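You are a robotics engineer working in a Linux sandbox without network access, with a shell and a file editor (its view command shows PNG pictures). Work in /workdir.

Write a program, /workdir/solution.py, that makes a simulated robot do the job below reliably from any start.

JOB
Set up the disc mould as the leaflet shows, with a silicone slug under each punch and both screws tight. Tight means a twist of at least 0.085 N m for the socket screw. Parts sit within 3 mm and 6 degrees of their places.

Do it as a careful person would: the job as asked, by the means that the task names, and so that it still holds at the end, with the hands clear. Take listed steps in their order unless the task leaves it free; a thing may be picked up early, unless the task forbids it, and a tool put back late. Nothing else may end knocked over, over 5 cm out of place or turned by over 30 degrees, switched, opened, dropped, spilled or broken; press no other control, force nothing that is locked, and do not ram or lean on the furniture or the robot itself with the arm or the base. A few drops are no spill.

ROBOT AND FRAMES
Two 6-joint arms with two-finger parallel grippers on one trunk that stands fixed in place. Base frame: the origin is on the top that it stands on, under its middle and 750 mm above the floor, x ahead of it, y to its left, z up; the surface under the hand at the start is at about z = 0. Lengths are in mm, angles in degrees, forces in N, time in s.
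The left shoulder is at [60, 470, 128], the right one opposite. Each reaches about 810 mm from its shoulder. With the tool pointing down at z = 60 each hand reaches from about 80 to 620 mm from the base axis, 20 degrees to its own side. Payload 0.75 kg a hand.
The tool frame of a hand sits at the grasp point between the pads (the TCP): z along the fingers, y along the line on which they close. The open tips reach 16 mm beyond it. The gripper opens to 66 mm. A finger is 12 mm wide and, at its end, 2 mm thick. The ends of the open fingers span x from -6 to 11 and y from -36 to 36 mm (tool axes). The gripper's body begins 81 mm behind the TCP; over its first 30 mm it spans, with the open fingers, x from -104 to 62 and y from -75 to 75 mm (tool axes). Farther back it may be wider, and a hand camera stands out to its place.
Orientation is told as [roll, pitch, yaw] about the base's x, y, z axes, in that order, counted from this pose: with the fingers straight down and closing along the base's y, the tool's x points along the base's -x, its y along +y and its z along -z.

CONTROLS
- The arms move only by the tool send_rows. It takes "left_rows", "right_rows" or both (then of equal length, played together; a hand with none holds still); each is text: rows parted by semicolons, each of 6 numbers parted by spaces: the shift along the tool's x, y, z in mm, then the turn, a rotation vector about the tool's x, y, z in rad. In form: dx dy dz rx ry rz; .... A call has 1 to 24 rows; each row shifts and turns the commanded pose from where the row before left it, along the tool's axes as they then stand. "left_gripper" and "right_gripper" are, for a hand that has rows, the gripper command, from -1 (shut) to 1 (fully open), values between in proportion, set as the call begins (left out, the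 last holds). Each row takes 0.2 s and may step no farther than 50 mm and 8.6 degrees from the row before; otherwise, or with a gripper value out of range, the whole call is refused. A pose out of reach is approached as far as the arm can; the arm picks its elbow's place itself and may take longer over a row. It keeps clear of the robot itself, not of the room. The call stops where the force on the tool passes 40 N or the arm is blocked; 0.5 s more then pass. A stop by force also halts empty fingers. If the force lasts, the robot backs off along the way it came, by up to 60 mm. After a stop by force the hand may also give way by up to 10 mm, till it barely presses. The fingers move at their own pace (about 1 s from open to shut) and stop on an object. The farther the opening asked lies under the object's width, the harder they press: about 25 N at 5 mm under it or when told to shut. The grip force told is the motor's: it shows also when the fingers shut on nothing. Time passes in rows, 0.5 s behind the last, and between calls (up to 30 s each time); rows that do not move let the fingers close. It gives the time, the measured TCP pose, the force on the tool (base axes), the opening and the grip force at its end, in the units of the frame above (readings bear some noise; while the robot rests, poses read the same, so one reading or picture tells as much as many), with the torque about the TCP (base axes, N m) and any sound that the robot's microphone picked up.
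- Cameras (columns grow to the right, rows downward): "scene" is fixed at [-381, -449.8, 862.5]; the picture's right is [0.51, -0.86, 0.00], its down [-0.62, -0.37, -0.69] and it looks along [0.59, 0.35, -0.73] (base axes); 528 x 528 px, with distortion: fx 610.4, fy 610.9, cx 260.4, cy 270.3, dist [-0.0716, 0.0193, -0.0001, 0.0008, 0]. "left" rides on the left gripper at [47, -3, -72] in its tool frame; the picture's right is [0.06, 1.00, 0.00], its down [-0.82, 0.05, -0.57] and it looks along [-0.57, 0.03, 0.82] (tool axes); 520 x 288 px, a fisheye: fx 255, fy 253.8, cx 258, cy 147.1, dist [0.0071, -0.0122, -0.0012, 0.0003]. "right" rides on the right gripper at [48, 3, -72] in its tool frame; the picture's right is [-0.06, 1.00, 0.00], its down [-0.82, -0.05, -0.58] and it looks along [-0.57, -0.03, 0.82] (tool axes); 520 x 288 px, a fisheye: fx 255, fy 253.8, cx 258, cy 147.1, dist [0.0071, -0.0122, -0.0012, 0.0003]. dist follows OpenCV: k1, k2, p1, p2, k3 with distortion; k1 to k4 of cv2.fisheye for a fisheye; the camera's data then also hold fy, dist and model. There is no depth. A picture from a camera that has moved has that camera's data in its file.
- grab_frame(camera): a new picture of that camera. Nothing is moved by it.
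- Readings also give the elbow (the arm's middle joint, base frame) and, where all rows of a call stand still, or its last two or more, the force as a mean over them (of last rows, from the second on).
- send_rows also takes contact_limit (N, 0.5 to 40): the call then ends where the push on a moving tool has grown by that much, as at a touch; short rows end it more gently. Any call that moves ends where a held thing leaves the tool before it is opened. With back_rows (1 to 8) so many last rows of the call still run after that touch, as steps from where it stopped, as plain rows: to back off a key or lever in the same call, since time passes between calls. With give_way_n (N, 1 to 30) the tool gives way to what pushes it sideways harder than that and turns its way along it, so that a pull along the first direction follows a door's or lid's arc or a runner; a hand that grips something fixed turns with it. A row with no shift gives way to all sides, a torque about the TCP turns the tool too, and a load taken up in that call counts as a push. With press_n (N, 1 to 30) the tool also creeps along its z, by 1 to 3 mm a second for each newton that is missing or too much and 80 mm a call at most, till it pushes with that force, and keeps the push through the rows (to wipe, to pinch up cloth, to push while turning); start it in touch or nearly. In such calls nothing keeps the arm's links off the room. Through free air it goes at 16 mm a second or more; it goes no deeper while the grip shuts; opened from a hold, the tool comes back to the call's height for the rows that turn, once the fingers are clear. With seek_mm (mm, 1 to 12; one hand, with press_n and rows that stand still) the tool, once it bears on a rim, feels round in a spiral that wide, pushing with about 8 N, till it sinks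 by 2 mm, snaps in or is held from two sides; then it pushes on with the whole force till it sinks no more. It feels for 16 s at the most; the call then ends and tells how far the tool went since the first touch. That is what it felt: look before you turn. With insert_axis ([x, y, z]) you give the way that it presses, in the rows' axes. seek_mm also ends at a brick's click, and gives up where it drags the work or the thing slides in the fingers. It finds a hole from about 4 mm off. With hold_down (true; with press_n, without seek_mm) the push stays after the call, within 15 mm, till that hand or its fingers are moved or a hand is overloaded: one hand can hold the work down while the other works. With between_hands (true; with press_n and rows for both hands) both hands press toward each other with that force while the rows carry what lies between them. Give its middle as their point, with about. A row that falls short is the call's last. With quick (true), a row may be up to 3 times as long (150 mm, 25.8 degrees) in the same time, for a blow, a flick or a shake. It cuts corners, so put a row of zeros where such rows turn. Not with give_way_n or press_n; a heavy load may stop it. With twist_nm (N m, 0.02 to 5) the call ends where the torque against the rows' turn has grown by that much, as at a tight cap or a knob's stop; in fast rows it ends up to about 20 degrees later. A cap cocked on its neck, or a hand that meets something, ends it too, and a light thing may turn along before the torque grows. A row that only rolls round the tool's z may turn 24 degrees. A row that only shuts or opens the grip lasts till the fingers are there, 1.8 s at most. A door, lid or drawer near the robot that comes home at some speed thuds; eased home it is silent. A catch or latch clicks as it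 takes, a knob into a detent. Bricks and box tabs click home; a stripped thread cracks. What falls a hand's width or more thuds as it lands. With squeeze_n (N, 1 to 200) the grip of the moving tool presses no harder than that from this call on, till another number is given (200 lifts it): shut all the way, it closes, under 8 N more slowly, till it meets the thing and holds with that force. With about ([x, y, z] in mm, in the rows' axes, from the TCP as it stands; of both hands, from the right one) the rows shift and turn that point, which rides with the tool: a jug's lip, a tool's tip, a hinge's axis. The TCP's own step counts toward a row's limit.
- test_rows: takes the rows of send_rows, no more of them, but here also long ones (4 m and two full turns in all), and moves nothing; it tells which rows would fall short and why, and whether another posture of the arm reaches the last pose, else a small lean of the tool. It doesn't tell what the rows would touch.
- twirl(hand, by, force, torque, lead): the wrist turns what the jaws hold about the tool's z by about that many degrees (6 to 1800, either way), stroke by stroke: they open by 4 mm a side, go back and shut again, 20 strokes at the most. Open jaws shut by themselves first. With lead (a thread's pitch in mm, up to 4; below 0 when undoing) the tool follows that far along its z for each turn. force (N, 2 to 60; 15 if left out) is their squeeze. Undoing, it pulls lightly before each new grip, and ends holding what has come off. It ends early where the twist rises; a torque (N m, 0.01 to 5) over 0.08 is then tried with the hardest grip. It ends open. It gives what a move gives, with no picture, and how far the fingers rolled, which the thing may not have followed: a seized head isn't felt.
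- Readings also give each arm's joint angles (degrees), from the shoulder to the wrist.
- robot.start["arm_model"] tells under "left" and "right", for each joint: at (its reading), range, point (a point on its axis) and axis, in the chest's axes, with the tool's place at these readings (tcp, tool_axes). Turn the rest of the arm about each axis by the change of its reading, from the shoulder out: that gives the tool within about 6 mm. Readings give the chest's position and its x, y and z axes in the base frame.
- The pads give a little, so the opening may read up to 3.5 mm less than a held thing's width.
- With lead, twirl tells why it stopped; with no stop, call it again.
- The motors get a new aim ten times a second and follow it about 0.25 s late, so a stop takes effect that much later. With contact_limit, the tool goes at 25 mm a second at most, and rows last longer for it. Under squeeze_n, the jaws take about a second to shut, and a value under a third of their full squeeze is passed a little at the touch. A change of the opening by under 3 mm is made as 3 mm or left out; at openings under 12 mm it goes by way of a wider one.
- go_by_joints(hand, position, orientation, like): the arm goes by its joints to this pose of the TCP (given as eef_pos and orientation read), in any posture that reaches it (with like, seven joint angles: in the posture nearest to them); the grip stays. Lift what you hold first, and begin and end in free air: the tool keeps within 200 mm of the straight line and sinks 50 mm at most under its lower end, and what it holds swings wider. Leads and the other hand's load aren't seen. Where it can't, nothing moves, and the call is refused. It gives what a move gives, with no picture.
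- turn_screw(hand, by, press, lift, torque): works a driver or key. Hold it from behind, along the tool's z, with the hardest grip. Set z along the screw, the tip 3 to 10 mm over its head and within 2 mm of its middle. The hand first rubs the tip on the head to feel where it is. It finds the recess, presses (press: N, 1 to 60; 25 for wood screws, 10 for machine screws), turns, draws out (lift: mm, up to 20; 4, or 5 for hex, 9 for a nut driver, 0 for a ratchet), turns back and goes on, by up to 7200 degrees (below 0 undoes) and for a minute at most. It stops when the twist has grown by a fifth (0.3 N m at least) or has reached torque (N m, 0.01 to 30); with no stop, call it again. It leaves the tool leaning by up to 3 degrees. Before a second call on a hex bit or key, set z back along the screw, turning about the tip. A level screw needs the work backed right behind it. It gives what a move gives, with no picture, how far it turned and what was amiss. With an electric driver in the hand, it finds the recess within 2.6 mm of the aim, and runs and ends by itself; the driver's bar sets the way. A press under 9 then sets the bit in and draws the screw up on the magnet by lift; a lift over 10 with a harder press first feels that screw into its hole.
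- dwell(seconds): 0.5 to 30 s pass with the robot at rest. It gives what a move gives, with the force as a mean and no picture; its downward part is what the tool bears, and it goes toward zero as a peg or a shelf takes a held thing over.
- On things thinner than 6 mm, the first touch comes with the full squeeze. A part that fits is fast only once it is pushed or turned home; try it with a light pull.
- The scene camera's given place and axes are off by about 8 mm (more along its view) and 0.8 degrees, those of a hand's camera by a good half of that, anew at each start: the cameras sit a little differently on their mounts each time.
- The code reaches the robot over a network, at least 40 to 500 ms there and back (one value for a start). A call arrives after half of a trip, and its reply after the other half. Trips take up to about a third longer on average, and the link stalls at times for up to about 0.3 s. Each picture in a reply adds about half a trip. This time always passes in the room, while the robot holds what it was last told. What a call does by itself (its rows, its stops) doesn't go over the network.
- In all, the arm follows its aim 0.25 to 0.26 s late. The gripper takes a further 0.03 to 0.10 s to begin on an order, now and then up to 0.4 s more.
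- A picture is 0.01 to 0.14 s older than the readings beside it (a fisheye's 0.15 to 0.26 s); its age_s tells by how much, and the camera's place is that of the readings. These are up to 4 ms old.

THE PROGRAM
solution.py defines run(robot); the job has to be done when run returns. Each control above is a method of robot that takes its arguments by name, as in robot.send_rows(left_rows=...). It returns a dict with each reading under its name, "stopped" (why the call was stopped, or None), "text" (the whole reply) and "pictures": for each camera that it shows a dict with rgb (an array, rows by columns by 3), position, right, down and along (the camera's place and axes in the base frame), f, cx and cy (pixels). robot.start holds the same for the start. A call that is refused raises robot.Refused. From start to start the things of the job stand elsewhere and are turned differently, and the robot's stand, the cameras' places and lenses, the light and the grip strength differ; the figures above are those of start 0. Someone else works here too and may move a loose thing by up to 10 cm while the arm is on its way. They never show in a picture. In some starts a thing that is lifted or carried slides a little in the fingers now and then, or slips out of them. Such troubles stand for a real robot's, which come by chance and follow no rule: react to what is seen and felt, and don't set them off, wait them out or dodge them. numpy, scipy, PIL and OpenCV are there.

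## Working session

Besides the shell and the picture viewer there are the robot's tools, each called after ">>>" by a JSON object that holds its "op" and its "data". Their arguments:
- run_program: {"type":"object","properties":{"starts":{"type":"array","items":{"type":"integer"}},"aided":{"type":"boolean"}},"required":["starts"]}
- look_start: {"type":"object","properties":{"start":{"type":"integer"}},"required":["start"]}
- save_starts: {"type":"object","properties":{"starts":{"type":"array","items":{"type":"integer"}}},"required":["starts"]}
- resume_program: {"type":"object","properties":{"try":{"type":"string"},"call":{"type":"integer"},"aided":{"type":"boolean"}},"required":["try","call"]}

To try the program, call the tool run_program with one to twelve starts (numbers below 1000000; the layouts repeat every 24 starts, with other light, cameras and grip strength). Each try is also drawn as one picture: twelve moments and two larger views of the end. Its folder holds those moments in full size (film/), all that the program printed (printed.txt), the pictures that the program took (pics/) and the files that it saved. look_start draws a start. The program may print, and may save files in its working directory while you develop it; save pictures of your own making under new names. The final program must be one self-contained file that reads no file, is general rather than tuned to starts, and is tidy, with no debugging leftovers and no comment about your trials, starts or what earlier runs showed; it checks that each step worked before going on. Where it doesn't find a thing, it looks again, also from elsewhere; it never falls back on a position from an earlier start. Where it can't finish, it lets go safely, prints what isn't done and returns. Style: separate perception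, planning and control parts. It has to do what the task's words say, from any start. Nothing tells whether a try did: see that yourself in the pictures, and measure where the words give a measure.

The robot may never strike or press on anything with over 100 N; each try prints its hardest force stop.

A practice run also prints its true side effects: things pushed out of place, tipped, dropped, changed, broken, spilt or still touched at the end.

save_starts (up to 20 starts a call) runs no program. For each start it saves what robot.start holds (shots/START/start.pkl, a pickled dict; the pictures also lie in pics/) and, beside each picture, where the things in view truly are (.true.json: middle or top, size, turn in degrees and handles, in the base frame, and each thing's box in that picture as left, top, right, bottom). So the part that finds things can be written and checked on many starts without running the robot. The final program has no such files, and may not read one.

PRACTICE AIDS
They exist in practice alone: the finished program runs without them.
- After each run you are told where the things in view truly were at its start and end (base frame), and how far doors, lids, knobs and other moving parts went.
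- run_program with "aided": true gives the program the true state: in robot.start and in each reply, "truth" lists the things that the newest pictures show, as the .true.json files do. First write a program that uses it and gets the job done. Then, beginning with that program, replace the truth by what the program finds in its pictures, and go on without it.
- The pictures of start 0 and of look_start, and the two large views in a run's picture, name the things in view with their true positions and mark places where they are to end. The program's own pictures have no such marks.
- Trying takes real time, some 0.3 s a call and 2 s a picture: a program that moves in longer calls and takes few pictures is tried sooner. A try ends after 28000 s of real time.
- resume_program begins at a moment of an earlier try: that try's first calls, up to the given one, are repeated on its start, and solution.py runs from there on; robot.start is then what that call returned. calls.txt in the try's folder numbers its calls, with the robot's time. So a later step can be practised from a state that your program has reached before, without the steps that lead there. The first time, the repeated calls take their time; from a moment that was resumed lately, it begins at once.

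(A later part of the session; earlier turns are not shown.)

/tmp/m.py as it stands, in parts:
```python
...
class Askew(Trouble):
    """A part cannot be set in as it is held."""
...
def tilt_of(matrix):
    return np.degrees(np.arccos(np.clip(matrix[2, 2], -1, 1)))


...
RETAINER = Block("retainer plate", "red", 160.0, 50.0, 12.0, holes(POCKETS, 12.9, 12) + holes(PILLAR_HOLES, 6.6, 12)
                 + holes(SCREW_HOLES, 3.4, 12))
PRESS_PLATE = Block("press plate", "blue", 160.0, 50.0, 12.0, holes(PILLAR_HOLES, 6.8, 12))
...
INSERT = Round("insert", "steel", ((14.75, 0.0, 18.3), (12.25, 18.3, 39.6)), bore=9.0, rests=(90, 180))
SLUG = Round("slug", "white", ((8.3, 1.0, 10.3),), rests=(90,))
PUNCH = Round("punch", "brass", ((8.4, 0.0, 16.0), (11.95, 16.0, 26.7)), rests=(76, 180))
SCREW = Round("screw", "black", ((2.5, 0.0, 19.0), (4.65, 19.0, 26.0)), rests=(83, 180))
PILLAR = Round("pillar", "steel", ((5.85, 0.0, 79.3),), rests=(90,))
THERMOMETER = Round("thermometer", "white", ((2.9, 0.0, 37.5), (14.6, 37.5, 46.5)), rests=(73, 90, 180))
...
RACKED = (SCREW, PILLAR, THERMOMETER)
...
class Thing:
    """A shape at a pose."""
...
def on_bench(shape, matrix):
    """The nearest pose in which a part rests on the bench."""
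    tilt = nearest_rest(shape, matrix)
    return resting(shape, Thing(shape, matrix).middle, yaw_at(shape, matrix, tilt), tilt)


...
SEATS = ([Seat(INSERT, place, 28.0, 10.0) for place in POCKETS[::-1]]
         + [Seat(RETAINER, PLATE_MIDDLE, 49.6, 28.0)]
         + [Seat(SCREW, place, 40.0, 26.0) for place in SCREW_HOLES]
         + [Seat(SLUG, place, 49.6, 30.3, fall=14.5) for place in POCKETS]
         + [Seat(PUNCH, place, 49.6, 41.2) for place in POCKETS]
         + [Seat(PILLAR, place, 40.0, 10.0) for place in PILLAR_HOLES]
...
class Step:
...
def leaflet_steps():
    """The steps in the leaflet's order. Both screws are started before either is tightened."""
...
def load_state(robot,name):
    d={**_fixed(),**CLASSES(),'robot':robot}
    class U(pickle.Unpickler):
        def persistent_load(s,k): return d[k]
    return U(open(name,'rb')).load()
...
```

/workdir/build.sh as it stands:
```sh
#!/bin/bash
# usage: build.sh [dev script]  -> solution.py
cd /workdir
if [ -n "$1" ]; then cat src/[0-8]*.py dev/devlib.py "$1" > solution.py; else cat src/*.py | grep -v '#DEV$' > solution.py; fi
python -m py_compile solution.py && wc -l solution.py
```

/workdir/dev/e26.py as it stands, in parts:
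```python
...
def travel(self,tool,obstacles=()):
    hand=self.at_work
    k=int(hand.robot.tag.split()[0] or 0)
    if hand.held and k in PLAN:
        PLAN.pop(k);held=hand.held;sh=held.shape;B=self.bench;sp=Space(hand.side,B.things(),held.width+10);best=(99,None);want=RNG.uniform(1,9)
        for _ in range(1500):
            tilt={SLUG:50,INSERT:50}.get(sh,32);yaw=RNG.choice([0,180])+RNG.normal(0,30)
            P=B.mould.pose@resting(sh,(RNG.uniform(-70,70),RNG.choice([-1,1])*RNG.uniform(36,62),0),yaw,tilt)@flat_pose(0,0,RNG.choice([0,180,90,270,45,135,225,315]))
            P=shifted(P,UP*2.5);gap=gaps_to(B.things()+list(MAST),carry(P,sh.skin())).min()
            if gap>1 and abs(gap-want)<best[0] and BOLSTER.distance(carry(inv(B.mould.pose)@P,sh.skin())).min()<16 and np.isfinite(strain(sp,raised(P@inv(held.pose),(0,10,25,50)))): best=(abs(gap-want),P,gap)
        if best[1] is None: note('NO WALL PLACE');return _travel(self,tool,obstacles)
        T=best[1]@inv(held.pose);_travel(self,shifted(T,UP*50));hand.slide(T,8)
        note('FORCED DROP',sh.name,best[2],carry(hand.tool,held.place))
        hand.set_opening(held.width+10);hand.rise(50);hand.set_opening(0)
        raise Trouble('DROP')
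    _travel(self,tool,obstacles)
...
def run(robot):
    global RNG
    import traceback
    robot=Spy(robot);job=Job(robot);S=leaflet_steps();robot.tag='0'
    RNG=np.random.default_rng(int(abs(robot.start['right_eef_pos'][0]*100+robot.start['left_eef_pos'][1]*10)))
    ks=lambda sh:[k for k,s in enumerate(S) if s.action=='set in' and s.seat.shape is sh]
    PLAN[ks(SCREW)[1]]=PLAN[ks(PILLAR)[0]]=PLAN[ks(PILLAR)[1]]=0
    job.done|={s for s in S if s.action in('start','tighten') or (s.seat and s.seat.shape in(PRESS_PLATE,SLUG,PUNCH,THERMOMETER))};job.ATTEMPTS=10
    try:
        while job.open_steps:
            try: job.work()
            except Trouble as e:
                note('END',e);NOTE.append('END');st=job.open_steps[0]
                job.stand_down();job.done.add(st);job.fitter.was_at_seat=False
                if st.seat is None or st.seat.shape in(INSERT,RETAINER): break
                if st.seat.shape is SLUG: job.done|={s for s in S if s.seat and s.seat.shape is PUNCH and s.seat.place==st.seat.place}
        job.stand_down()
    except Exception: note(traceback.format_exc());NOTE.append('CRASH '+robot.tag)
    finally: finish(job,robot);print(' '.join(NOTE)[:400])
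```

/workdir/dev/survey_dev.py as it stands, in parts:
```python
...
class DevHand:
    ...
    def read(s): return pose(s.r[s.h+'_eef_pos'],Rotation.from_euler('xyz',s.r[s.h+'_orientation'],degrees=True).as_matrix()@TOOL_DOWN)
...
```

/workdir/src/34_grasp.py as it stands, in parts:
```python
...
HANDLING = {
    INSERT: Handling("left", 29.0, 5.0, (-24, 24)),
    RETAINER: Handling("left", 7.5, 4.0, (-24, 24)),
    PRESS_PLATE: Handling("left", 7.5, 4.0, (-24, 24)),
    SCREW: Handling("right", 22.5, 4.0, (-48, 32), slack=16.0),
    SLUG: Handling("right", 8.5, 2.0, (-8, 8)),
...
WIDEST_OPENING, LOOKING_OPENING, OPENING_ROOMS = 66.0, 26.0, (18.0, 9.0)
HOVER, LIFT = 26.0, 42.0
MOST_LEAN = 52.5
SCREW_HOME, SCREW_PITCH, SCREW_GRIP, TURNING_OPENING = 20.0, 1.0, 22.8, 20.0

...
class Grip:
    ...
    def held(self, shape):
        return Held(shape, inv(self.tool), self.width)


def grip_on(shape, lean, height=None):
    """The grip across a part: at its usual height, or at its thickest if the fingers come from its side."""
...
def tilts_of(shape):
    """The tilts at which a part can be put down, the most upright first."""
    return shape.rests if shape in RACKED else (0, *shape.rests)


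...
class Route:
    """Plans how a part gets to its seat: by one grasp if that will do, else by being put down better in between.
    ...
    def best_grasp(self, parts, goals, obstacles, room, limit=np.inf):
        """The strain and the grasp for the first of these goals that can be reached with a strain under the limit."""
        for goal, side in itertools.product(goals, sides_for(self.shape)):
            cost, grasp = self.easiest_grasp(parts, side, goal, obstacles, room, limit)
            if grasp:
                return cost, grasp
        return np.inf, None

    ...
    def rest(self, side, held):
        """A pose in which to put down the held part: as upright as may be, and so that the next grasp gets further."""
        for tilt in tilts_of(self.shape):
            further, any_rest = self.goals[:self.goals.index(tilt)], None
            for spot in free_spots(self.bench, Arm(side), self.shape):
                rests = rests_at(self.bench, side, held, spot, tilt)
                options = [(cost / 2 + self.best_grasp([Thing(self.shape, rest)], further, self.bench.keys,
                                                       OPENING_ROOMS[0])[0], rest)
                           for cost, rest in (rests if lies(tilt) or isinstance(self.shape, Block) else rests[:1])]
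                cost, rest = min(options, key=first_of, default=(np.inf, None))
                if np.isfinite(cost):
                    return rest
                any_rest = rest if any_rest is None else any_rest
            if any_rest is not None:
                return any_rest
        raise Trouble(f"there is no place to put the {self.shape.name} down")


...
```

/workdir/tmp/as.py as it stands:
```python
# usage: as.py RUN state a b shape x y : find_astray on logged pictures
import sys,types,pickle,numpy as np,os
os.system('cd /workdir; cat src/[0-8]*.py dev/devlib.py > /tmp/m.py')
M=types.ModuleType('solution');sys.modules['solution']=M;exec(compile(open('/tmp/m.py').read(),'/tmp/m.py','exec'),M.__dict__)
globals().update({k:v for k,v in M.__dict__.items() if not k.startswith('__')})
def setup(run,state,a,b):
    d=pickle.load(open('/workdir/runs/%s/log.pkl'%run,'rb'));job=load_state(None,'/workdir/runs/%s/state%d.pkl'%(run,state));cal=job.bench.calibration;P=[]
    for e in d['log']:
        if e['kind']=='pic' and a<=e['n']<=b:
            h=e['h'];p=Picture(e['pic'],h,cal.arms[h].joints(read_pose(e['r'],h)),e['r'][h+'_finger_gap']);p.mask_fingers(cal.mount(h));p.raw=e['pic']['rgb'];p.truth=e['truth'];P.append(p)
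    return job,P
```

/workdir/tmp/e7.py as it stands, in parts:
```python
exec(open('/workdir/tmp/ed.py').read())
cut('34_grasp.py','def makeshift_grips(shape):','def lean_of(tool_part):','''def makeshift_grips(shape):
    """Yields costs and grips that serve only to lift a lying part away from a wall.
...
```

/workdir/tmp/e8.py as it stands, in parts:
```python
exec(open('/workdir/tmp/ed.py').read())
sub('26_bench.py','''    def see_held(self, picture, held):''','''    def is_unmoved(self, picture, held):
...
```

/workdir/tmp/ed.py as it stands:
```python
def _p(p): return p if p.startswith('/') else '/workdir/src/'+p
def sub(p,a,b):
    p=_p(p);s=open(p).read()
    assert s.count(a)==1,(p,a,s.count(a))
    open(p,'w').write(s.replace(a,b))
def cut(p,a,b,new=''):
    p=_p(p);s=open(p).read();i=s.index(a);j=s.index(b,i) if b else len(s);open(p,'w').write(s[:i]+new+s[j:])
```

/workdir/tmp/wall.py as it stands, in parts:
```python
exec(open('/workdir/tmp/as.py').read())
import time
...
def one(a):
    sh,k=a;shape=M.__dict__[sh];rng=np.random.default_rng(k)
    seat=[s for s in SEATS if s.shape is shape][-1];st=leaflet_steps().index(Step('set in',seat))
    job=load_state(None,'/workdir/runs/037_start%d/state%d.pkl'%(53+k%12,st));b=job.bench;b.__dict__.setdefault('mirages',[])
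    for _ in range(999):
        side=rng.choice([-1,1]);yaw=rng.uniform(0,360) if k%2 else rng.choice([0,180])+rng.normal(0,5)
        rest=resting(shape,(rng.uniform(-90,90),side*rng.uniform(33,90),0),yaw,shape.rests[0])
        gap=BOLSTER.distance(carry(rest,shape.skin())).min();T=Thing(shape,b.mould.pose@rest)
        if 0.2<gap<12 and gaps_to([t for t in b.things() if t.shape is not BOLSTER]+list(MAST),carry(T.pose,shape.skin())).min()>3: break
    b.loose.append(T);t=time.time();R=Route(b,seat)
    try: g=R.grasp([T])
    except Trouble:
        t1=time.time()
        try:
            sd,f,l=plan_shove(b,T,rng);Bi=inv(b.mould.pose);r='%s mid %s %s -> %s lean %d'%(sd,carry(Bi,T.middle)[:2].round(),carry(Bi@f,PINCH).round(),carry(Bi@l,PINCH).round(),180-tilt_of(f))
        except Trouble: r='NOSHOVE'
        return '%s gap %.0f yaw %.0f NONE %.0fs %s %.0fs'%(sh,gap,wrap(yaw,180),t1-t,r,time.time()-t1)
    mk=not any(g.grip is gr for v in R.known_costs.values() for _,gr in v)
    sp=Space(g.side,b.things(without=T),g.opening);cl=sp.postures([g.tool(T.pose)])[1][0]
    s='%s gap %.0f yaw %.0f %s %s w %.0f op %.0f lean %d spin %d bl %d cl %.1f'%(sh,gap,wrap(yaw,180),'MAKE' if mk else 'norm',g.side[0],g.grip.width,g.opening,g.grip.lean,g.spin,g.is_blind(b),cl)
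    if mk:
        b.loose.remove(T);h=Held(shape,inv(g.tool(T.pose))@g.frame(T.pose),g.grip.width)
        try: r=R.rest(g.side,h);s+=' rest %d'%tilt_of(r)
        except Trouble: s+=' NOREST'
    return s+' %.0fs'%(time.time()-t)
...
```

```bash
cd /workdir && python - <<'E'
exec(open('/workdir/tmp/ed.py').read())
sub('34_grasp.py','''        """A pose in which to put down the held part: as upright as may be, and so that the next grasp gets further."""
        for tilt in tilts_of(self.shape):
            further, any_rest = self.goals[:self.goals.index(tilt)], None
''','''        """A pose in which to put down the held part: as upright as may be, and so that the next grasp gets further.

        A slender part that the arm cannot lay flat is set down aslant, and tips over from there.
        """
        for rank, tilt in enumerate(tilts_of(self.shape) + (ASLANT,) * (self.shape in RACKED)):
            further, any_rest = self.goals[:rank + 1], None
''')
sub('34_grasp.py','''self.best_grasp([Thing(self.shape, rest)], further, self.bench.keys,
                                                       OPENING_ROOMS[0])[0], rest)''','''self.best_grasp([Thing(self.shape, on_bench(self.shape, rest))], further,
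                                                       self.bench.keys, OPENING_ROOMS[0])[0], rest)''')
sub('34_grasp.py',"MOST_LEAN = 52.5\n","MOST_LEAN, ASLANT = 52.5, 48.0\n")
E
./build.sh dev/e20.py && cat > tmp/rs.py <<'E'
exec(open('/workdir/tmp/as.py').read())
import time
for k in range(4):
  for shape in (SCREW,PILLAR,THERMOMETER,PUNCH,INSERT,SLUG,RETAINER):
    seat=[s for s in SEATS if s.shape is shape][-1];st=leaflet_steps().index(Step('set in',seat))
    job=load_state(None,'/workdir/runs/037_start%d/state%d.pkl'%(53+k,st));b=job.bench;b.__dict__.setdefault('mirages',[])
    lean=[0,8,-16,24][k]*(shape is not SLUG);t=time.time()
    try: r=Route(b,seat).rest(HANDLING[shape].side,grip_on(shape,lean).held(shape));print(shape.name,lean,r[:3,3].round(),round(tilt_of(r)),'%.0fs'%(time.time()-t),flush=True)
    except Trouble as e: print(shape.name,lean,e)
E
timeout 560 python tmp/rs.py
```

```text
3107 solution.py
screw 0 [ 150. -160.    2.] 48 5s
pillar 0 [  91. -100.    4.] 48 6s
thermometer 0 [137. -96.   2.] 48 1s
punch 0 [ 120. -100.    0.] 0 1s
insert 0 [ 60. 160.   0.] 0 1s
slug 0 [ 140. -160.    0.] 0 0s
retainer plate 0 [ 40. 140.   0.] 0 1s
screw 8 [ 212. -205.    2.] 48 1s
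pillar 8 [  12. -148.    4.] 48 5s
thermometer 8 [  77. -140.    2.] 48 1s
punch 8 [  60. -140.    0.] 0 1s
insert 8 [320. 280.   0.] 0 1s
slug 0 [ 260. -160.    0.] 0 0s
retainer plate 8 [340. 320.   0.] 0 1s
screw -16 [ 203. -169.    2.] 48 8s
pillar -16 [ 212. -148.    4.] 48 8s
thermometer -16 [ 235. -151.    2.] 48 5s
punch -16 [ 220. -140.    0.] 0 1s
insert -16 [340. 360.   0.] 0 1s
slug 0 [ 220. -140.    0.] 0 0s
retainer plate -16 [ 40. 160.   0.] 0 0s
screw 24 [ 220. -170.    2.] 48 7s
pillar 24 [  52. -168.    4.] 48 6s
thermometer 24 [  83. -144.    2.] 48 2s
punch 24 [ 160. -140.    0.] 0 1s
insert 24 [ 40. 140.   0.] 0 1s
slug 0 [ 180. -180.    0.] 0 0s
retainer plate 24 [ 40. 140.   0.] 0 1s
```

```bash
cd /workdir && python - <<'E'
s=open('dev/e26.py').read()
s=s.replace("    PLAN[ks(SCREW)[1]]=PLAN[ks(PILLAR)[0]]=PLAN[ks(PILLAR)[1]]=0\n","    PLAN[ks(SCREW)[1]]=PLAN[ks(PILLAR)[0]]=0;PLAN[ks(PILLAR)[1]]=RNG.choice([0,-1]);PLAN[ks(SCREW)[0]]=PLAN[ks(THERMOMETER)[0]]=-1\n")
s=s.replace("(PRESS_PLATE,SLUG,PUNCH,THERMOMETER)","(PRESS_PLATE,SLUG,PUNCH)")
s=s.replace("        PLAN.pop(k);held","        if PLAN.pop(k)<0: raise Askew('FORCED')\n        held")
open('dev/e26.py','w').write(s)
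E
./build.sh dev/e26.py; sed -n 12,20p dev/e26.py | cut -c1-150
```

```text
3132 solution.py
def travel(self,tool,obstacles=()):
    hand=self.at_work
    k=int(hand.robot.tag.split()[0] or 0)
    if hand.held and k in PLAN:
        if PLAN.pop(k)<0: raise Askew('FORCED')
        held=hand.held;sh=held.shape;B=self.bench;sp=Space(hand.side,B.things(),held.width+10);best=(99,None);want=RNG.uniform(1,9)
        for _ in range(1500):
            tilt={SLUG:50,INSERT:50}.get(sh,32);yaw=RNG.choice([0,180])+RNG.normal(0,30)
            P=B.mould.pose@resting(sh,(RNG.uniform(-70,70),RNG.choice([-1,1])*RNG.uniform(36,62),0),yaw,tilt)@flat_pose(0,0,RNG.choice([0,180,90,270,4
```

>>> {"op": "run_program", "data": {"starts": [81,101,104,106,107,108,109,111], "aided": true}}

```text
start 81: the program ran to its end; ended at 942 s after 714 calls; force stops 0; side effects: none; picture: runs/042_start81/film.png
truly, at the start (base frame, mm): mould bolster middle [165.0, -73.0, 14.0], turned -124.0 degrees; cavity insert middle [67.0, 128.0, 20.0], turned -96.0 degrees; silicone slug middle [301.0, -155.0, 6.0], turned -110.0 degrees; brass punch middle [151.0, -212.0, 14.0], turned -89.0 degrees; cavity insert middle [-4.0, 205.0, 20.0], turned -111.0 degrees; silicone slug middle [134.0, -317.0, 6.0], turned -121.0 degrees; brass punch middle [43.0, -307.0, 14.0], turned -78.0 degrees; cavity insert middle [49.0, 290.0, 20.0], turned -100.0 degrees; silicone slug middle [200.0, -240.0, 6.0], turned -98.0 degrees; brass punch middle [122.0, -262.0, 14.0], turned -101.0 degrees; retainer plate middle [151.0, 209.0, 6.0], turned -107.0 degrees; press plate middle [259.0, 199.0, 6.0], turned -102.0 degrees; guide pillar middle [279.0, -335.0, 44.0], turned -87.0 degrees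; guide pillar middle [282.0, -385.0, 44.0], turned -87.0 degrees; stem thermometer middle [285.0, -443.0, 28.0], turned -87.0 degrees; socket screw middle [274.0, -245.0, 26.0], turned -87.0 degrees
truly, at the end (base frame, mm): mould bolster middle [165.0, -73.0, 14.0], turned -124.0 degrees; cavity insert middle [192.0, -33.0, 30.0], turned -100.0 degrees; silicone slug middle [301.0, -155.0, 6.0], turned -112.0 degrees; brass punch middle [151.0, -212.0, 14.0], turned -89.0 degrees; cavity insert middle [152.0, -92.0, 30.0], turned -96.0 degrees; silicone slug middle [134.0, -317.0, 6.0], turned -121.0 degrees; brass punch middle [43.0, -307.0, 14.0], turned -78.0 degrees; cavity insert middle [172.0, -62.0, 30.0], turned -110.0 degrees; silicone slug middle [200.0, -240.0, 6.0], turned -98.0 degrees; brass punch middle [122.0, -262.0, 14.0], turned -101.0 degrees; retainer plate middle [173.0, -63.0, 34.0], turned -124.0 degrees; press plate middle [259.0, 199.0, 6.0], turned -102.0 degrees; guide pillar middle [123.0, -112.0, 50.0], turned -17.0 degrees; guide pillar middle [221.0, -14.0, 50.0], turned -31.0 degrees; stem thermometer middle [116.0, -145.0, 34.0], turned -87.0 degrees; socket screw middle [145.0, -127.0, 39.0], turned -25.0 degrees
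1:insert is not where it 5:FORCED 7:DROP 17:DROP 18:FORCED 20:FORCED

start 101: the program ran to its end; ended at 1675 s after 1009 calls; force stops 0; side effects: none; picture: runs/042_start101/film.png
truly, at the start (base frame, mm): mould bolster middle [213.0, -67.0, 14.0], turned -90.0 degrees; cavity insert middle [22.0, 91.0, 20.0], turned -124.0 degrees; silicone slug middle [145.0, -238.0, 6.0], turned -62.0 degrees; brass punch middle [103.0, -121.0, 14.0], turned -52.0 degrees; cavity insert middle [-11.0, 182.0, 20.0], turned -65.0 degrees; silicone slug middle [221.0, -193.0, 6.0], turned -94.0 degrees; brass punch middle [134.0, -293.0, 14.0], turned -110.0 degrees; cavity insert middle [52.0, 248.0, 20.0], turned -63.0 degrees; silicone slug middle [243.0, -278.0, 6.0], turned -123.0 degrees; brass punch middle [82.0, -339.0, 14.0], turned -85.0 degrees; retainer plate middle [160.0, 132.0, 6.0], turned -77.0 degrees; press plate middle [295.0, 213.0, 6.0], turned -67.0 degrees; guide pillar middle [295.0, -250.0, 44.0], turned -88.0 degrees; guide pillar middle [297.0, -300.0, 44.0], turned -88.0 degrees; stem thermometer middle [299.0, -358.0, 28.0], turned -88.0 degrees; socket screw middle [292.0, -160.0, 26.0], turned -88.0 degrees
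truly, at the end (base frame, mm): mould bolster middle [212.0, -67.0, 14.0], turned -91.0 degrees; cavity insert middle [212.0, -19.0, 30.0], turned -141.0 degrees; silicone slug middle [145.0, -236.0, 6.0], turned -60.0 degrees; brass punch middle [103.0, -122.0, 14.0], turned -54.0 degrees; cavity insert middle [211.0, -90.0, 30.0], turned -33.0 degrees; silicone slug middle [221.0, -193.0, 6.0], turned -94.0 degrees; brass punch middle [134.0, -293.0, 14.0], turned -110.0 degrees; cavity insert middle [212.0, -55.0, 30.0], turned -49.0 degrees; silicone slug middle [243.0, -278.0, 6.0], turned -123.0 degrees; brass punch middle [82.0, -339.0, 14.0], turned -85.0 degrees; retainer plate middle [212.0, -54.0, 34.0], turned -91.0 degrees; press plate middle [295.0, 213.0, 6.0], turned -67.0 degrees; guide pillar middle [199.0, -122.0, 50.0], turned 153.0 degrees; guide pillar middle [226.0, 13.0, 50.0], turned -52.0 degrees; stem thermometer middle [211.0, -155.0, 34.0], turned -113.0 degrees; socket screw middle [224.0, -123.0, 39.0], turned -113.0 degrees
5:FORCED 17:DROP 18:pillar is not home 20:FORCED 20:right arm was stopped  20:thermometer has turned 20:thermometer is not hom

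start 104: the program ran to its end; ended at 1333 s after 888 calls; force stops 0; side effects: none; picture: runs/042_start104/film.png
truly, at the start (base frame, mm): mould bolster middle [166.0, 29.0, 14.0], turned -88.0 degrees; cavity insert middle [72.0, 83.0, 20.0], turned -127.0 degrees; silicone slug middle [159.0, -158.0, 6.0], turned -95.0 degrees; brass punch middle [117.0, -122.0, 14.0], turned -71.0 degrees; cavity insert middle [67.0, 200.0, 20.0], turned -122.0 degrees; silicone slug middle [141.0, -219.0, 6.0], turned -97.0 degrees; brass punch middle [196.0, -113.0, 14.0], turned -75.0 degrees; cavity insert middle [59.0, 322.0, 20.0], turned -52.0 degrees; silicone slug middle [95.0, -170.0, 6.0], turned -93.0 degrees; brass punch middle [99.0, -269.0, 14.0], turned -71.0 degrees; retainer plate middle [135.0, 280.0, 6.0], turned -94.0 degrees; press plate middle [252.0, 267.0, 6.0], turned -92.0 degrees; guide pillar middle [297.0, -271.0, 44.0], turned -91.0 degrees; guide pillar middle [296.0, -321.0, 44.0], turned -91.0 degrees; stem thermometer middle [295.0, -379.0, 28.0], turned -91.0 degrees; socket screw middle [298.0, -181.0, 26.0], turned -91.0 degrees
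truly, at the end (base frame, mm): mould bolster middle [166.0, 29.0, 14.0], turned -88.0 degrees; cavity insert middle [166.0, 5.0, 30.0], turned -119.0 degrees; silicone slug middle [159.0, -158.0, 6.0], turned -95.0 degrees; brass punch middle [117.0, -122.0, 14.0], turned -71.0 degrees; cavity insert middle [165.0, 41.0, 30.0], turned -109.0 degrees; silicone slug middle [141.0, -219.0, 6.0], turned -97.0 degrees; brass punch middle [196.0, -113.0, 14.0], turned -75.0 degrees; cavity insert middle [163.0, 77.0, 30.0], turned -25.0 degrees; silicone slug middle [95.0, -170.0, 6.0], turned -93.0 degrees; brass punch middle [99.0, -269.0, 14.0], turned -71.0 degrees; retainer plate middle [165.0, 41.0, 34.0], turned -88.0 degrees; press plate middle [252.0, 267.0, 6.0], turned -92.0 degrees; guide pillar middle [175.0, 109.0, 50.0], turned -68.0 degrees; guide pillar middle [155.0, -28.0, 50.0], turned -109.0 degrees; stem thermometer middle [170.0, -60.0, 34.0], turned 41.0 degrees; socket screw middle [181.0, -27.0, 39.0], turned -67.0 degrees
1:left arm was stopped i 3:left arm was stopped i 5:FORCED 7:DROP 17:DROP 18:DROP 20:FORCED 20:thermometer is not whe

start 106: the program ran to its end; ended at 930 s after 696 calls; force stops 0; side effects: none; picture: runs/042_start106/film.png
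truly, at the start (base frame, mm): mould bolster middle [165.0, -27.0, 14.0], turned -94.0 degrees; cavity insert middle [83.0, 37.0, 20.0], turned -94.0 degrees; silicone slug middle [108.0, -243.0, 6.0], turned -56.0 degrees; brass punch middle [77.0, -150.0, 14.0], turned -115.0 degrees; cavity insert middle [78.0, 195.0, 20.0], turned -130.0 degrees; silicone slug middle [214.0, -180.0, 6.0], turned -64.0 degrees; brass punch middle [162.0, -187.0, 14.0], turned -100.0 degrees; cavity insert middle [20.0, 269.0, 20.0], turned -74.0 degrees; silicone slug middle [195.0, -268.0, 6.0], turned -64.0 degrees; brass punch middle [1.0, -274.0, 14.0], turned -73.0 degrees; retainer plate middle [151.0, 174.0, 6.0], turned -85.0 degrees; press plate middle [271.0, 194.0, 6.0], turned -88.0 degrees; guide pillar middle [282.0, -322.0, 44.0], turned -88.0 degrees; guide pillar middle [284.0, -372.0, 44.0], turned -88.0 degrees; stem thermometer middle [286.0, -430.0, 28.0], turned -88.0 degrees; socket screw middle [279.0, -232.0, 26.0], turned -88.0 degrees
truly, at the end (base frame, mm): mould bolster middle [165.0, -27.0, 14.0], turned -94.0 degrees; cavity insert middle [168.0, 21.0, 30.0], turned -53.0 degrees; silicone slug middle [108.0, -243.0, 6.0], turned -56.0 degrees; brass punch middle [77.0, -150.0, 14.0], turned -115.0 degrees; cavity insert middle [166.0, -15.0, 30.0], turned -121.0 degrees; silicone slug middle [214.0, -180.0, 6.0], turned -64.0 degrees; brass punch middle [162.0, -187.0, 14.0], turned -100.0 degrees; cavity insert middle [163.0, -51.0, 30.0], turned -43.0 degrees; silicone slug middle [195.0, -268.0, 6.0], turned -64.0 degrees; brass punch middle [1.0, -274.0, 14.0], turned -73.0 degrees; retainer plate middle [166.0, -14.0, 34.0], turned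 -94.0 degrees; press plate middle [271.0, 194.0, 6.0], turned -88.0 degrees; guide pillar middle [148.0, -82.0, 50.0], turned -88.0 degrees; guide pillar middle [183.0, 52.0, 50.0], turned -37.0 degrees; stem thermometer middle [160.0, -114.0, 34.0], turned -158.0 degrees; socket screw middle [175.0, -76.0, 41.0], turned -69.0 degrees
5:FORCED 7:DROP 17:DROP 18:FORCED 20:FORCED 20:thermometer is not whe

start 107: the program ran to its end; ended at 1659 s after 992 calls; force stops 0; side effects: none; picture: runs/042_start107/film.png
truly, at the start (base frame, mm): mould bolster middle [202.0, -65.0, 14.0], turned -92.0 degrees; cavity insert middle [47.0, 83.0, 20.0], turned -129.0 degrees; silicone slug middle [120.0, -201.0, 6.0], turned -53.0 degrees; brass punch middle [106.0, -148.0, 14.0], turned -97.0 degrees; cavity insert middle [86.0, 200.0, 20.0], turned -91.0 degrees; silicone slug middle [197.0, -199.0, 6.0], turned -88.0 degrees; brass punch middle [-1.0, -187.0, 14.0], turned -95.0 degrees; cavity insert middle [32.0, 212.0, 20.0], turned -72.0 degrees; silicone slug middle [159.0, -374.0, 6.0], turned -64.0 degrees; brass punch middle [241.0, -280.0, 14.0], turned -84.0 degrees; retainer plate middle [149.0, 133.0, 6.0], turned -94.0 degrees; press plate middle [277.0, 134.0, 6.0], turned -116.0 degrees; guide pillar middle [310.0, -247.0, 44.0], turned -80.0 degrees; guide pillar middle [318.0, -296.0, 44.0], turned -80.0 degrees; stem thermometer middle [328.0, -354.0, 28.0], turned -80.0 degrees; socket screw middle [295.0, -158.0, 26.0], turned -80.0 degrees
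truly, at the end (base frame, mm): mould bolster middle [202.0, -65.0, 14.0], turned -92.0 degrees; cavity insert middle [200.0, -89.0, 30.0], turned -129.0 degrees; silicone slug middle [120.0, -201.0, 6.0], turned -53.0 degrees; brass punch middle [106.0, -148.0, 14.0], turned -97.0 degrees; cavity insert middle [202.0, -53.0, 30.0], turned -123.0 degrees; silicone slug middle [197.0, -199.0, 6.0], turned -88.0 degrees; brass punch middle [-1.0, -187.0, 14.0], turned -95.0 degrees; cavity insert middle [203.0, -17.0, 30.0], turned -59.0 degrees; silicone slug middle [159.0, -374.0, 6.0], turned -64.0 degrees; brass punch middle [241.0, -280.0, 14.0], turned -84.0 degrees; retainer plate middle [202.0, -53.0, 34.0], turned -92.0 degrees; press plate middle [277.0, 134.0, 6.0], turned -116.0 degrees; guide pillar middle [187.0, -121.0, 50.0], turned 155.0 degrees; guide pillar middle [217.0, 14.0, 50.0], turned -35.0 degrees; stem thermometer middle [198.0, -153.0, 34.0], turned 12.0 degrees; socket screw middle [213.0, -122.0, 39.0], turned 98.0 degrees
5:FORCED 7:screw is not where it  7:screw is not where it  7:screw is not where it  7:screw is not where it  7:screw is not where it  7:DROP 7:fingers do not get to  17:DROP 18:FORCED 20:FORCED 20:mould is not where it

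start 108: the program ran to its end; ended at 2169 s after 1072 calls; force stops 0; side effects: none; picture: runs/042_start108/film.png
truly, at the start (base frame, mm): mould bolster middle [138.0, -34.0, 14.0], turned -104.0 degrees; cavity insert middle [-60.0, 71.0, 20.0], turned -113.0 degrees; silicone slug middle [120.0, -169.0, 6.0], turned -79.0 degrees; brass punch middle [39.0, -102.0, 14.0], turned -74.0 degrees; cavity insert middle [2.0, 92.0, 20.0], turned -120.0 degrees; silicone slug middle [65.0, -262.0, 6.0], turned -74.0 degrees; brass punch middle [216.0, -216.0, 14.0], turned -82.0 degrees; cavity insert middle [-61.0, 254.0, 20.0], turned -91.0 degrees; silicone slug middle [230.0, -306.0, 6.0], turned -92.0 degrees; brass punch middle [43.0, -218.0, 14.0], turned -69.0 degrees; retainer plate middle [75.0, 256.0, 6.0], turned -89.0 degrees; press plate middle [185.0, 195.0, 6.0], turned -73.0 degrees; guide pillar middle [275.0, -145.0, 44.0], turned -95.0 degrees; guide pillar middle [271.0, -195.0, 44.0], turned -95.0 degrees; stem thermometer middle [266.0, -253.0, 28.0], turned -95.0 degrees; socket screw middle [283.0, -55.0, 26.0], turned -95.0 degrees
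truly, at the end (base frame, mm): mould bolster middle [138.0, -34.0, 14.0], turned -104.0 degrees; cavity insert middle [150.0, 13.0, 30.0], turned 6.0 degrees; silicone slug middle [120.0, -169.0, 6.0], turned -79.0 degrees; brass punch middle [39.0, -102.0, 14.0], turned -74.0 degrees; cavity insert middle [141.0, -22.0, 30.0], turned -134.0 degrees; silicone slug middle [65.0, -262.0, 6.0], turned -74.0 degrees; brass punch middle [216.0, -216.0, 14.0], turned -82.0 degrees; cavity insert middle [133.0, -57.0, 30.0], turned -61.0 degrees; silicone slug middle [230.0, -306.0, 6.0], turned -92.0 degrees; brass punch middle [43.0, -218.0, 14.0], turned -69.0 degrees; retainer plate middle [142.0, -22.0, 34.0], turned -103.0 degrees; press plate middle [185.0, 195.0, 6.0], turned -73.0 degrees; guide pillar middle [113.0, -86.0, 50.0], turned 21.0 degrees; guide pillar middle [170.0, 41.0, 50.0], turned -77.0 degrees; stem thermometer middle [118.0, -119.0, 34.0], turned -129.0 degrees; socket screw middle [145.0, 47.0, 39.0], turned -64.0 degrees
5:FORCED 7:DROP 7:no grasp suits screw 7:there is no room to ge 7:no grasp suits screw 7:there is no room to ge 7:no screw is in sight 7:screw is not home 7:no screw is in sight 7:screw is not home END 17:DROP 18:FORCED 20:FORCED

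start 109: the program ran to its end; ended at 1089 s after 704 calls; force stops 0; side effects: none; picture: runs/042_start109/film.png
truly, at the start (base frame, mm): mould bolster middle [150.0, -20.0, 14.0], turned -114.0 degrees; cavity insert middle [28.0, 109.0, 20.0], turned -67.0 degrees; silicone slug middle [293.0, -98.0, 6.0], turned -81.0 degrees; brass punch middle [44.0, -88.0, 14.0], turned -92.0 degrees; cavity insert middle [-12.0, 171.0, 20.0], turned -117.0 degrees; silicone slug middle [234.0, -234.0, 6.0], turned -95.0 degrees; brass punch middle [77.0, -255.0, 14.0], turned -93.0 degrees; cavity insert middle [115.0, 337.0, 20.0], turned -126.0 degrees; silicone slug middle [147.0, -164.0, 6.0], turned -111.0 degrees; brass punch middle [116.0, -301.0, 14.0], turned -68.0 degrees; retainer plate middle [127.0, 214.0, 6.0], turned -101.0 degrees; press plate middle [223.0, 227.0, 6.0], turned -85.0 degrees; guide pillar middle [290.0, -266.0, 44.0], turned -94.0 degrees; guide pillar middle [286.0, -316.0, 44.0], turned -94.0 degrees; stem thermometer middle [281.0, -374.0, 28.0], turned -94.0 degrees; socket screw middle [297.0, -177.0, 26.0], turned -94.0 degrees
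truly, at the end (base frame, mm): mould bolster middle [150.0, -20.0, 14.0], turned -114.0 degrees; cavity insert middle [155.0, -9.0, 30.0], turned -89.0 degrees; silicone slug middle [293.0, -98.0, 6.0], turned -81.0 degrees; brass punch middle [44.0, -88.0, 14.0], turned -92.0 degrees; cavity insert middle [140.0, -42.0, 30.0], turned -96.0 degrees; silicone slug middle [234.0, -234.0, 6.0], turned -95.0 degrees; brass punch middle [77.0, -255.0, 14.0], turned -93.0 degrees; cavity insert middle [170.0, 23.0, 30.0], turned -129.0 degrees; silicone slug middle [147.0, -164.0, 6.0], turned -111.0 degrees; brass punch middle [116.0, -301.0, 14.0], turned -68.0 degrees; retainer plate middle [155.0, -9.0, 34.0], turned -114.0 degrees; press plate middle [223.0, 227.0, 6.0], turned -85.0 degrees; guide pillar middle [115.0, -66.0, 50.0], turned 69.0 degrees; guide pillar middle [194.0, 48.0, 50.0], turned -43.0 degrees; stem thermometer middle [114.0, -100.0, 34.0], turned -60.0 degrees; socket screw middle [170.0, 58.0, 39.0], turned -61.0 degrees
5:FORCED 17:DROP 18:DROP 20:FORCED

start 111: the program ran to its end; ended at 1698 s after 1137 calls; force stops 2, the hardest at 44 N; side effects: none; picture: runs/042_start111/film.png
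truly, at the start (base frame, mm): mould bolster middle [111.0, -19.0, 14.0], turned -92.0 degrees; cavity insert middle [4.0, 131.0, 20.0], turned -103.0 degrees; silicone slug middle [162.0, -186.0, 6.0], turned -67.0 degrees; brass punch middle [-3.0, -159.0, 14.0], turned -87.0 degrees; cavity insert middle [31.0, 220.0, 20.0], turned -61.0 degrees; silicone slug middle [122.0, -243.0, 6.0], turned -107.0 degrees; brass punch middle [74.0, -215.0, 14.0], turned -84.0 degrees; cavity insert middle [-56.0, 181.0, 20.0], turned -124.0 degrees; silicone slug middle [64.0, -294.0, 6.0], turned -98.0 degrees; brass punch middle [109.0, -340.0, 14.0], turned -72.0 degrees; retainer plate middle [152.0, 207.0, 6.0], turned -101.0 degrees; press plate middle [250.0, 226.0, 6.0], turned -91.0 degrees; guide pillar middle [227.0, -220.0, 44.0], turned -84.0 degrees; guide pillar middle [233.0, -270.0, 44.0], turned -84.0 degrees; stem thermometer middle [238.0, -327.0, 28.0], turned -84.0 degrees; socket screw middle [218.0, -130.0, 26.0], turned -84.0 degrees
truly, at the end (base frame, mm): mould bolster middle [111.0, -18.0, 14.0], turned -92.0 degrees; cavity insert middle [113.0, 30.0, 30.0], turned -133.0 degrees; silicone slug middle [162.0, -186.0, 6.0], turned -67.0 degrees; brass punch middle [-3.0, -159.0, 14.0], turned -87.0 degrees; cavity insert middle [112.0, -6.0, 30.0], turned -32.0 degrees; silicone slug middle [122.0, -243.0, 6.0], turned -107.0 degrees; brass punch middle [74.0, -215.0, 14.0], turned -84.0 degrees; cavity insert middle [111.0, -42.0, 30.0], turned -94.0 degrees; silicone slug middle [64.0, -294.0, 6.0], turned -98.0 degrees; brass punch middle [109.0, -340.0, 14.0], turned -72.0 degrees; retainer plate middle [113.0, -6.0, 34.0], turned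 -92.0 degrees; press plate middle [250.0, 226.0, 6.0], turned -91.0 degrees; guide pillar middle [96.0, -74.0, 50.0], turned -36.0 degrees; guide pillar middle [127.0, 61.0, 50.0], turned -100.0 degrees; stem thermometer middle [107.0, -106.0, 34.0], turned 75.0 degrees; socket screw middle [101.0, 62.0, 39.0], turned -42.0 degrees
5:FORCED 7:DROP 17:DROP 18:fingers do not get to  18:fingers do not get to  18:right arm was stopped  18:right arm was stopped  18:FORCED 20:FORCED 20:thermometer is not whe 20:thermometer does not g 20:thermometer is not hom
```

```bash
cd /workdir/runs; grep -nE "==|TROUBLE|FORCED|take|shove|near|put down|suspects" 042_start108/notes.txt | sed -n '/== set in the screw at (56/,/set in the pillar/p' | cut -c1-190 | head -50; echo; grep -nE "==|TROUBLE|FORCED|take|shove|near|put down|suspects" 042_start111/notes.txt | sed -n '/== set in the pillar/,$p' | cut -c1-190 | head -60
```

```text
156: 336 == set in the screw at (56.0, 13.0) 
157: 336  take screw right -40 180 9.3 27.3 look [ 199.62 -149.86    2.48] 83
162: 354 FORCED DROP screw 4.4095021310139515 [ 86.32 -71.61   3.73]
163: 357 TROUBLE Trouble DROP 
164: 357 == set in the screw at (56.0, 13.0) recover
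165: 360 == set in the screw at (56.0, 13.0) 
173: 377 near screw [ 80. -65.  69.] 4 (array([ 81.01, -56.48,   4.07]), 83)
174: 377 TROUBLE Cornered no grasp suits the screw 
175: 377 == set in the screw at (56.0, 13.0) recover
176: 379 TROUBLE Trouble there is no room to get at the screw 
177: 379 == set in the screw at (56.0, 13.0) recover
178: 381 == set in the screw at (56.0, 13.0) 
186: 394 near screw [ 81. -56.   4.] 4 (array([ 81.01, -56.41,   4.07]), 83)
187: 394 TROUBLE Cornered no grasp suits the screw 
188: 394 == set in the screw at (56.0, 13.0) recover
189: 396 TROUBLE Trouble there is no room to get at the screw 
190: 396 == set in the screw at (56.0, 13.0) recover
191: 398 == set in the screw at (56.0, 13.0) 
199: 411 near screw [ 81. -56.   4.] 4 (array([ 81.07, -56.51,   4.07]), 83)
209: 436 suspects screw [[-46.0, -252.0, 13.0], [80.0, -55.0, 8.0], [175.0, -47.0, 4.0], [269.0, -219.0, 30.0], [126.0, -109.0, 29.0], [274.0, -161.0, 27.0], [459.0, -312.0, 4.0], [167.0, -8
211: 449 near screw [ -46. -252.   13.] 4 None
225: 462 near screw [175. -47.   4.] 4 (array([ 81.28, -56.71,   4.07]), 83)
235: 491 suspects screw [[432.0, 373.0, 11.0], [80.0, -40.0, 12.0], [445.0, 452.0, 8.0], [438.0, 539.0, 4.0], [-127.0, 81.0, 3.0], [-124.0, 147.0, 3.0], [-120.0, 29.0, 3.0], [-22.0, -56.0, 3
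237: 504 near screw [432. 373.  11.] 4 None
239: 517 near screw [445. 452.   8.] 4 None
253: 537 suspects screw [[-45.0, -253.0, 13.0], [80.0, -59.0, 13.0], [82.0, -58.0, 12.0], [273.0, -164.0, 26.0], [117.0, -105.0, 30.0], [44.0, -37.0, 8.0], [-120.0, -43.0, 3.0], [454.0, -101
267: 550 near screw [ 273. -164.   26.] 4 None
281: 563 near screw [ 117. -105.   30.] 4 (array([ 80.87, -56.77,   4.07]), 83)
282: 563 TROUBLE Absent no screw is in sight 
283: 563 == set in the screw at (56.0, 13.0) recover
284: 565 == set in the screw at (56.0, 13.0) 
294: 577 TROUBLE Trouble the screw is not home 
295: 577 == set in the screw at (56.0, 13.0) recover
296: 579 == set in the screw at (56.0, 13.0) 
306: 604 suspects screw [[82.0, -61.0, 13.0], [-47.0, -252.0, 13.0], [80.0, -54.0, 8.0], [175.0, -47.0, 4.0], [269.0, -219.0, 30.0], [275.0, -161.0, 27.0], [126.0, -109.0, 29.0], [460.0, -31
318: 617 near screw [ 269. -219.   30.] 4 None
328: 643 suspects screw [[432.0, 372.0, 11.0], [80.0, -40.0, 12.0], [445.0, 452.0, 8.0], [438.0, 539.0, 4.0], [424.0, 423.0, 13.0], [-127.0, 81.0, 3.0], [-124.0, 146.0, 3.0], [-120.0, 29.0, 
330: 656 near screw [438. 539.   4.] 4 None
332: 670 near screw [-127.   81.    3.] 4 None
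346: 691 suspects screw [[-45.0, -253.0, 13.0], [79.0, -54.0, 13.0], [78.0, -51.0, 11.0], [271.0, -166.0, 30.0], [456.0, -56.0, 3.0], [-10.0, 60.0, 3.0], [441.0, -284.0, 3.0], [477.0, -122.0
348: 705 near screw [-10.  60.   3.] 4 None
349: 705 TROUBLE Absent no screw is in sight 
350: 705 == set in the screw at (56.0, 13.0) recover
351: 707 == set in the screw at (56.0, 13.0) 
359: 716 TROUBLE Trouble the screw is not home 
360: 716 == set in the screw at (56.0, 13.0) recover
361: 718 == set in the screw at (56.0, 13.0) 
371: 744 suspects screw [[-47.0, -252.0, 13.0], [80.0, -54.0, 8.0], [269.0, -219.0, 30.0], [175.0, -46.0, 4.0], [126.0, -108.0, 29.0], [275.0, -160.0, 27.0], [460.0, -312.0, 4.0], [160.0, -9
373: 757 near screw [ -47. -252.   13.] 4 None
383: 783 suspects screw [[432.0, 373.0, 11.0], [80.0, -40.0, 12.0], [445.0, 452.0, 8.0], [438.0, 539.0, 4.0], [428.0, 415.0, 9.0], [-127.0, 81.0, 3.0], [-120.0, 29.0, 3.0], [-124.0, 147.0, 3

237: 472 == set in the pillar at (-80.0, 13.0) 
238: 472  take pillar right 0 60 11.7 29.7 look [ 222.27 -219.65    4.  ] 0
244: 489 FORCED DROP pillar 1.4950770010961634 [ 62.71 -16.45   4.23]
245: 492 TROUBLE Trouble DROP 
246: 492 == set in the pillar at (-80.0, 13.0) recover
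247: 495 == set in the pillar at (-80.0, 13.0) 
249: 511 near pillar [ 64. -45. 100.] 4 (array([ 40.77, -60.76,   5.85]), 90)
250: 511  take pillar right -8 45 11.7 29.7 look [ 227.68 -269.35    4.  ] 0
275: 557 == set in the pillar at (56.0, -13.0) 
276: 557  take pillar right 112 0 11.7 29.7 look [  39.39 -100.38    5.85] 90
279: 578 TROUBLE Trouble the fingers do not get to the pillar 
280: 578 == set in the pillar at (56.0, -13.0) recover
281: 580 == set in the pillar at (56.0, -13.0) 
282: 580  take pillar right -112 168 11.7 29.7 look [  39.39 -100.38    5.85] 90
285: 602 TROUBLE Trouble the fingers do not get to the pillar 
286: 602 == set in the pillar at (56.0, -13.0) recover
287: 604 == set in the pillar at (56.0, -13.0) 
288: 604  take pillar right -128 168 11.7 29.7 look [  39.39 -100.38    5.85] 90
293: 628 TROUBLE Askew this grasp of the pillar does not suit its seat 
294: 628 == set in the pillar at (56.0, -13.0) recover
295: 629 TROUBLE Trouble the right arm was stopped in row 2 (right hand): the force on the tool passed its limit at 40 N (the readings are from after the stop); the commanded pose is now the
296: 629 == set in the pillar at (56.0, -13.0) recover
297: 631 == set in the pillar at (56.0, -13.0) 
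299: 632 TROUBLE Askew this grasp of the pillar does not suit its seat 
300: 632 == set in the pillar at (56.0, -13.0) recover
301: 633 TROUBLE Trouble the right arm was stopped in row 2 (right hand): the force on the tool passed its limit at 44 N (the readings are from after the stop); the commanded pose is now the
302: 633 == set in the pillar at (56.0, -13.0) recover
303: 635 == set in the pillar at (56.0, -13.0) 
305: 636 TROUBLE Askew this grasp of the pillar does not suit its seat 
306: 636 == set in the pillar at (56.0, -13.0) recover
307: 638  put down [ 368.04 -308.04    5.85] 90 -135
308: 638 TROUBLE Askew FORCED 
309: 638 == set in the pillar at (56.0, -13.0) recover
310: 640  put down [ 368.04 -308.04    5.85] 90 -135
312: 654 == set in the pillar at (56.0, -13.0) 
313: 654  take pillar right -48 180 11.7 29.7 look [ 369.98 -307.87    5.85] 90
415: 787 == set in the thermometer at (88.0, 0.0) 
416: 787  take thermometer right 16 120 29.2 47.2 look [ 233.96 -327.01    4.  ] 0
422: 801 TROUBLE Askew FORCED 
423: 801 == set in the thermometer at (88.0, 0.0) recover
424: 803  put down [ 325.04 -251.36    2.16] 48 14
426: 816 == set in the thermometer at (88.0, 0.0) 
427: 816  take thermometer right 32 0 29.2 47.2 look [ 324.07 -249.25    3.  ] 73
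430: 822 TROUBLE Absent the thermometer is not where it was 
431: 822 == set in the thermometer at (88.0, 0.0) recover
432: 824 == set in the thermometer at (88.0, 0.0) 
438: 840 near thermometer [ 343. -261.   10.] 4 (array([ 346.54, -260.95,    9.8 ]), 73)
439: 840  take thermometer right -24 180 29.2 47.2 look [ 327.57 -249.34    3.  ] 73
598:1019 TROUBLE Askew the thermometer does not go in 
599:1019 == set in the thermometer at (88.0, 0.0) recover
600:1021  put down [ 318.52 -254.25    3.  ] 73 -25
602:1033 == set in the thermometer at (88.0, 0.0) 
612:1046 TROUBLE Trouble the thermometer is not home 
613:1046 == set in the thermometer at (88.0, 0.0) recover
614:1048 == set in the thermometer at (88.0, 0.0) 
615:1048  take thermometer right -24 180 29.2 47.2 look [ 319.58 -253.71    3.  ] 73
```

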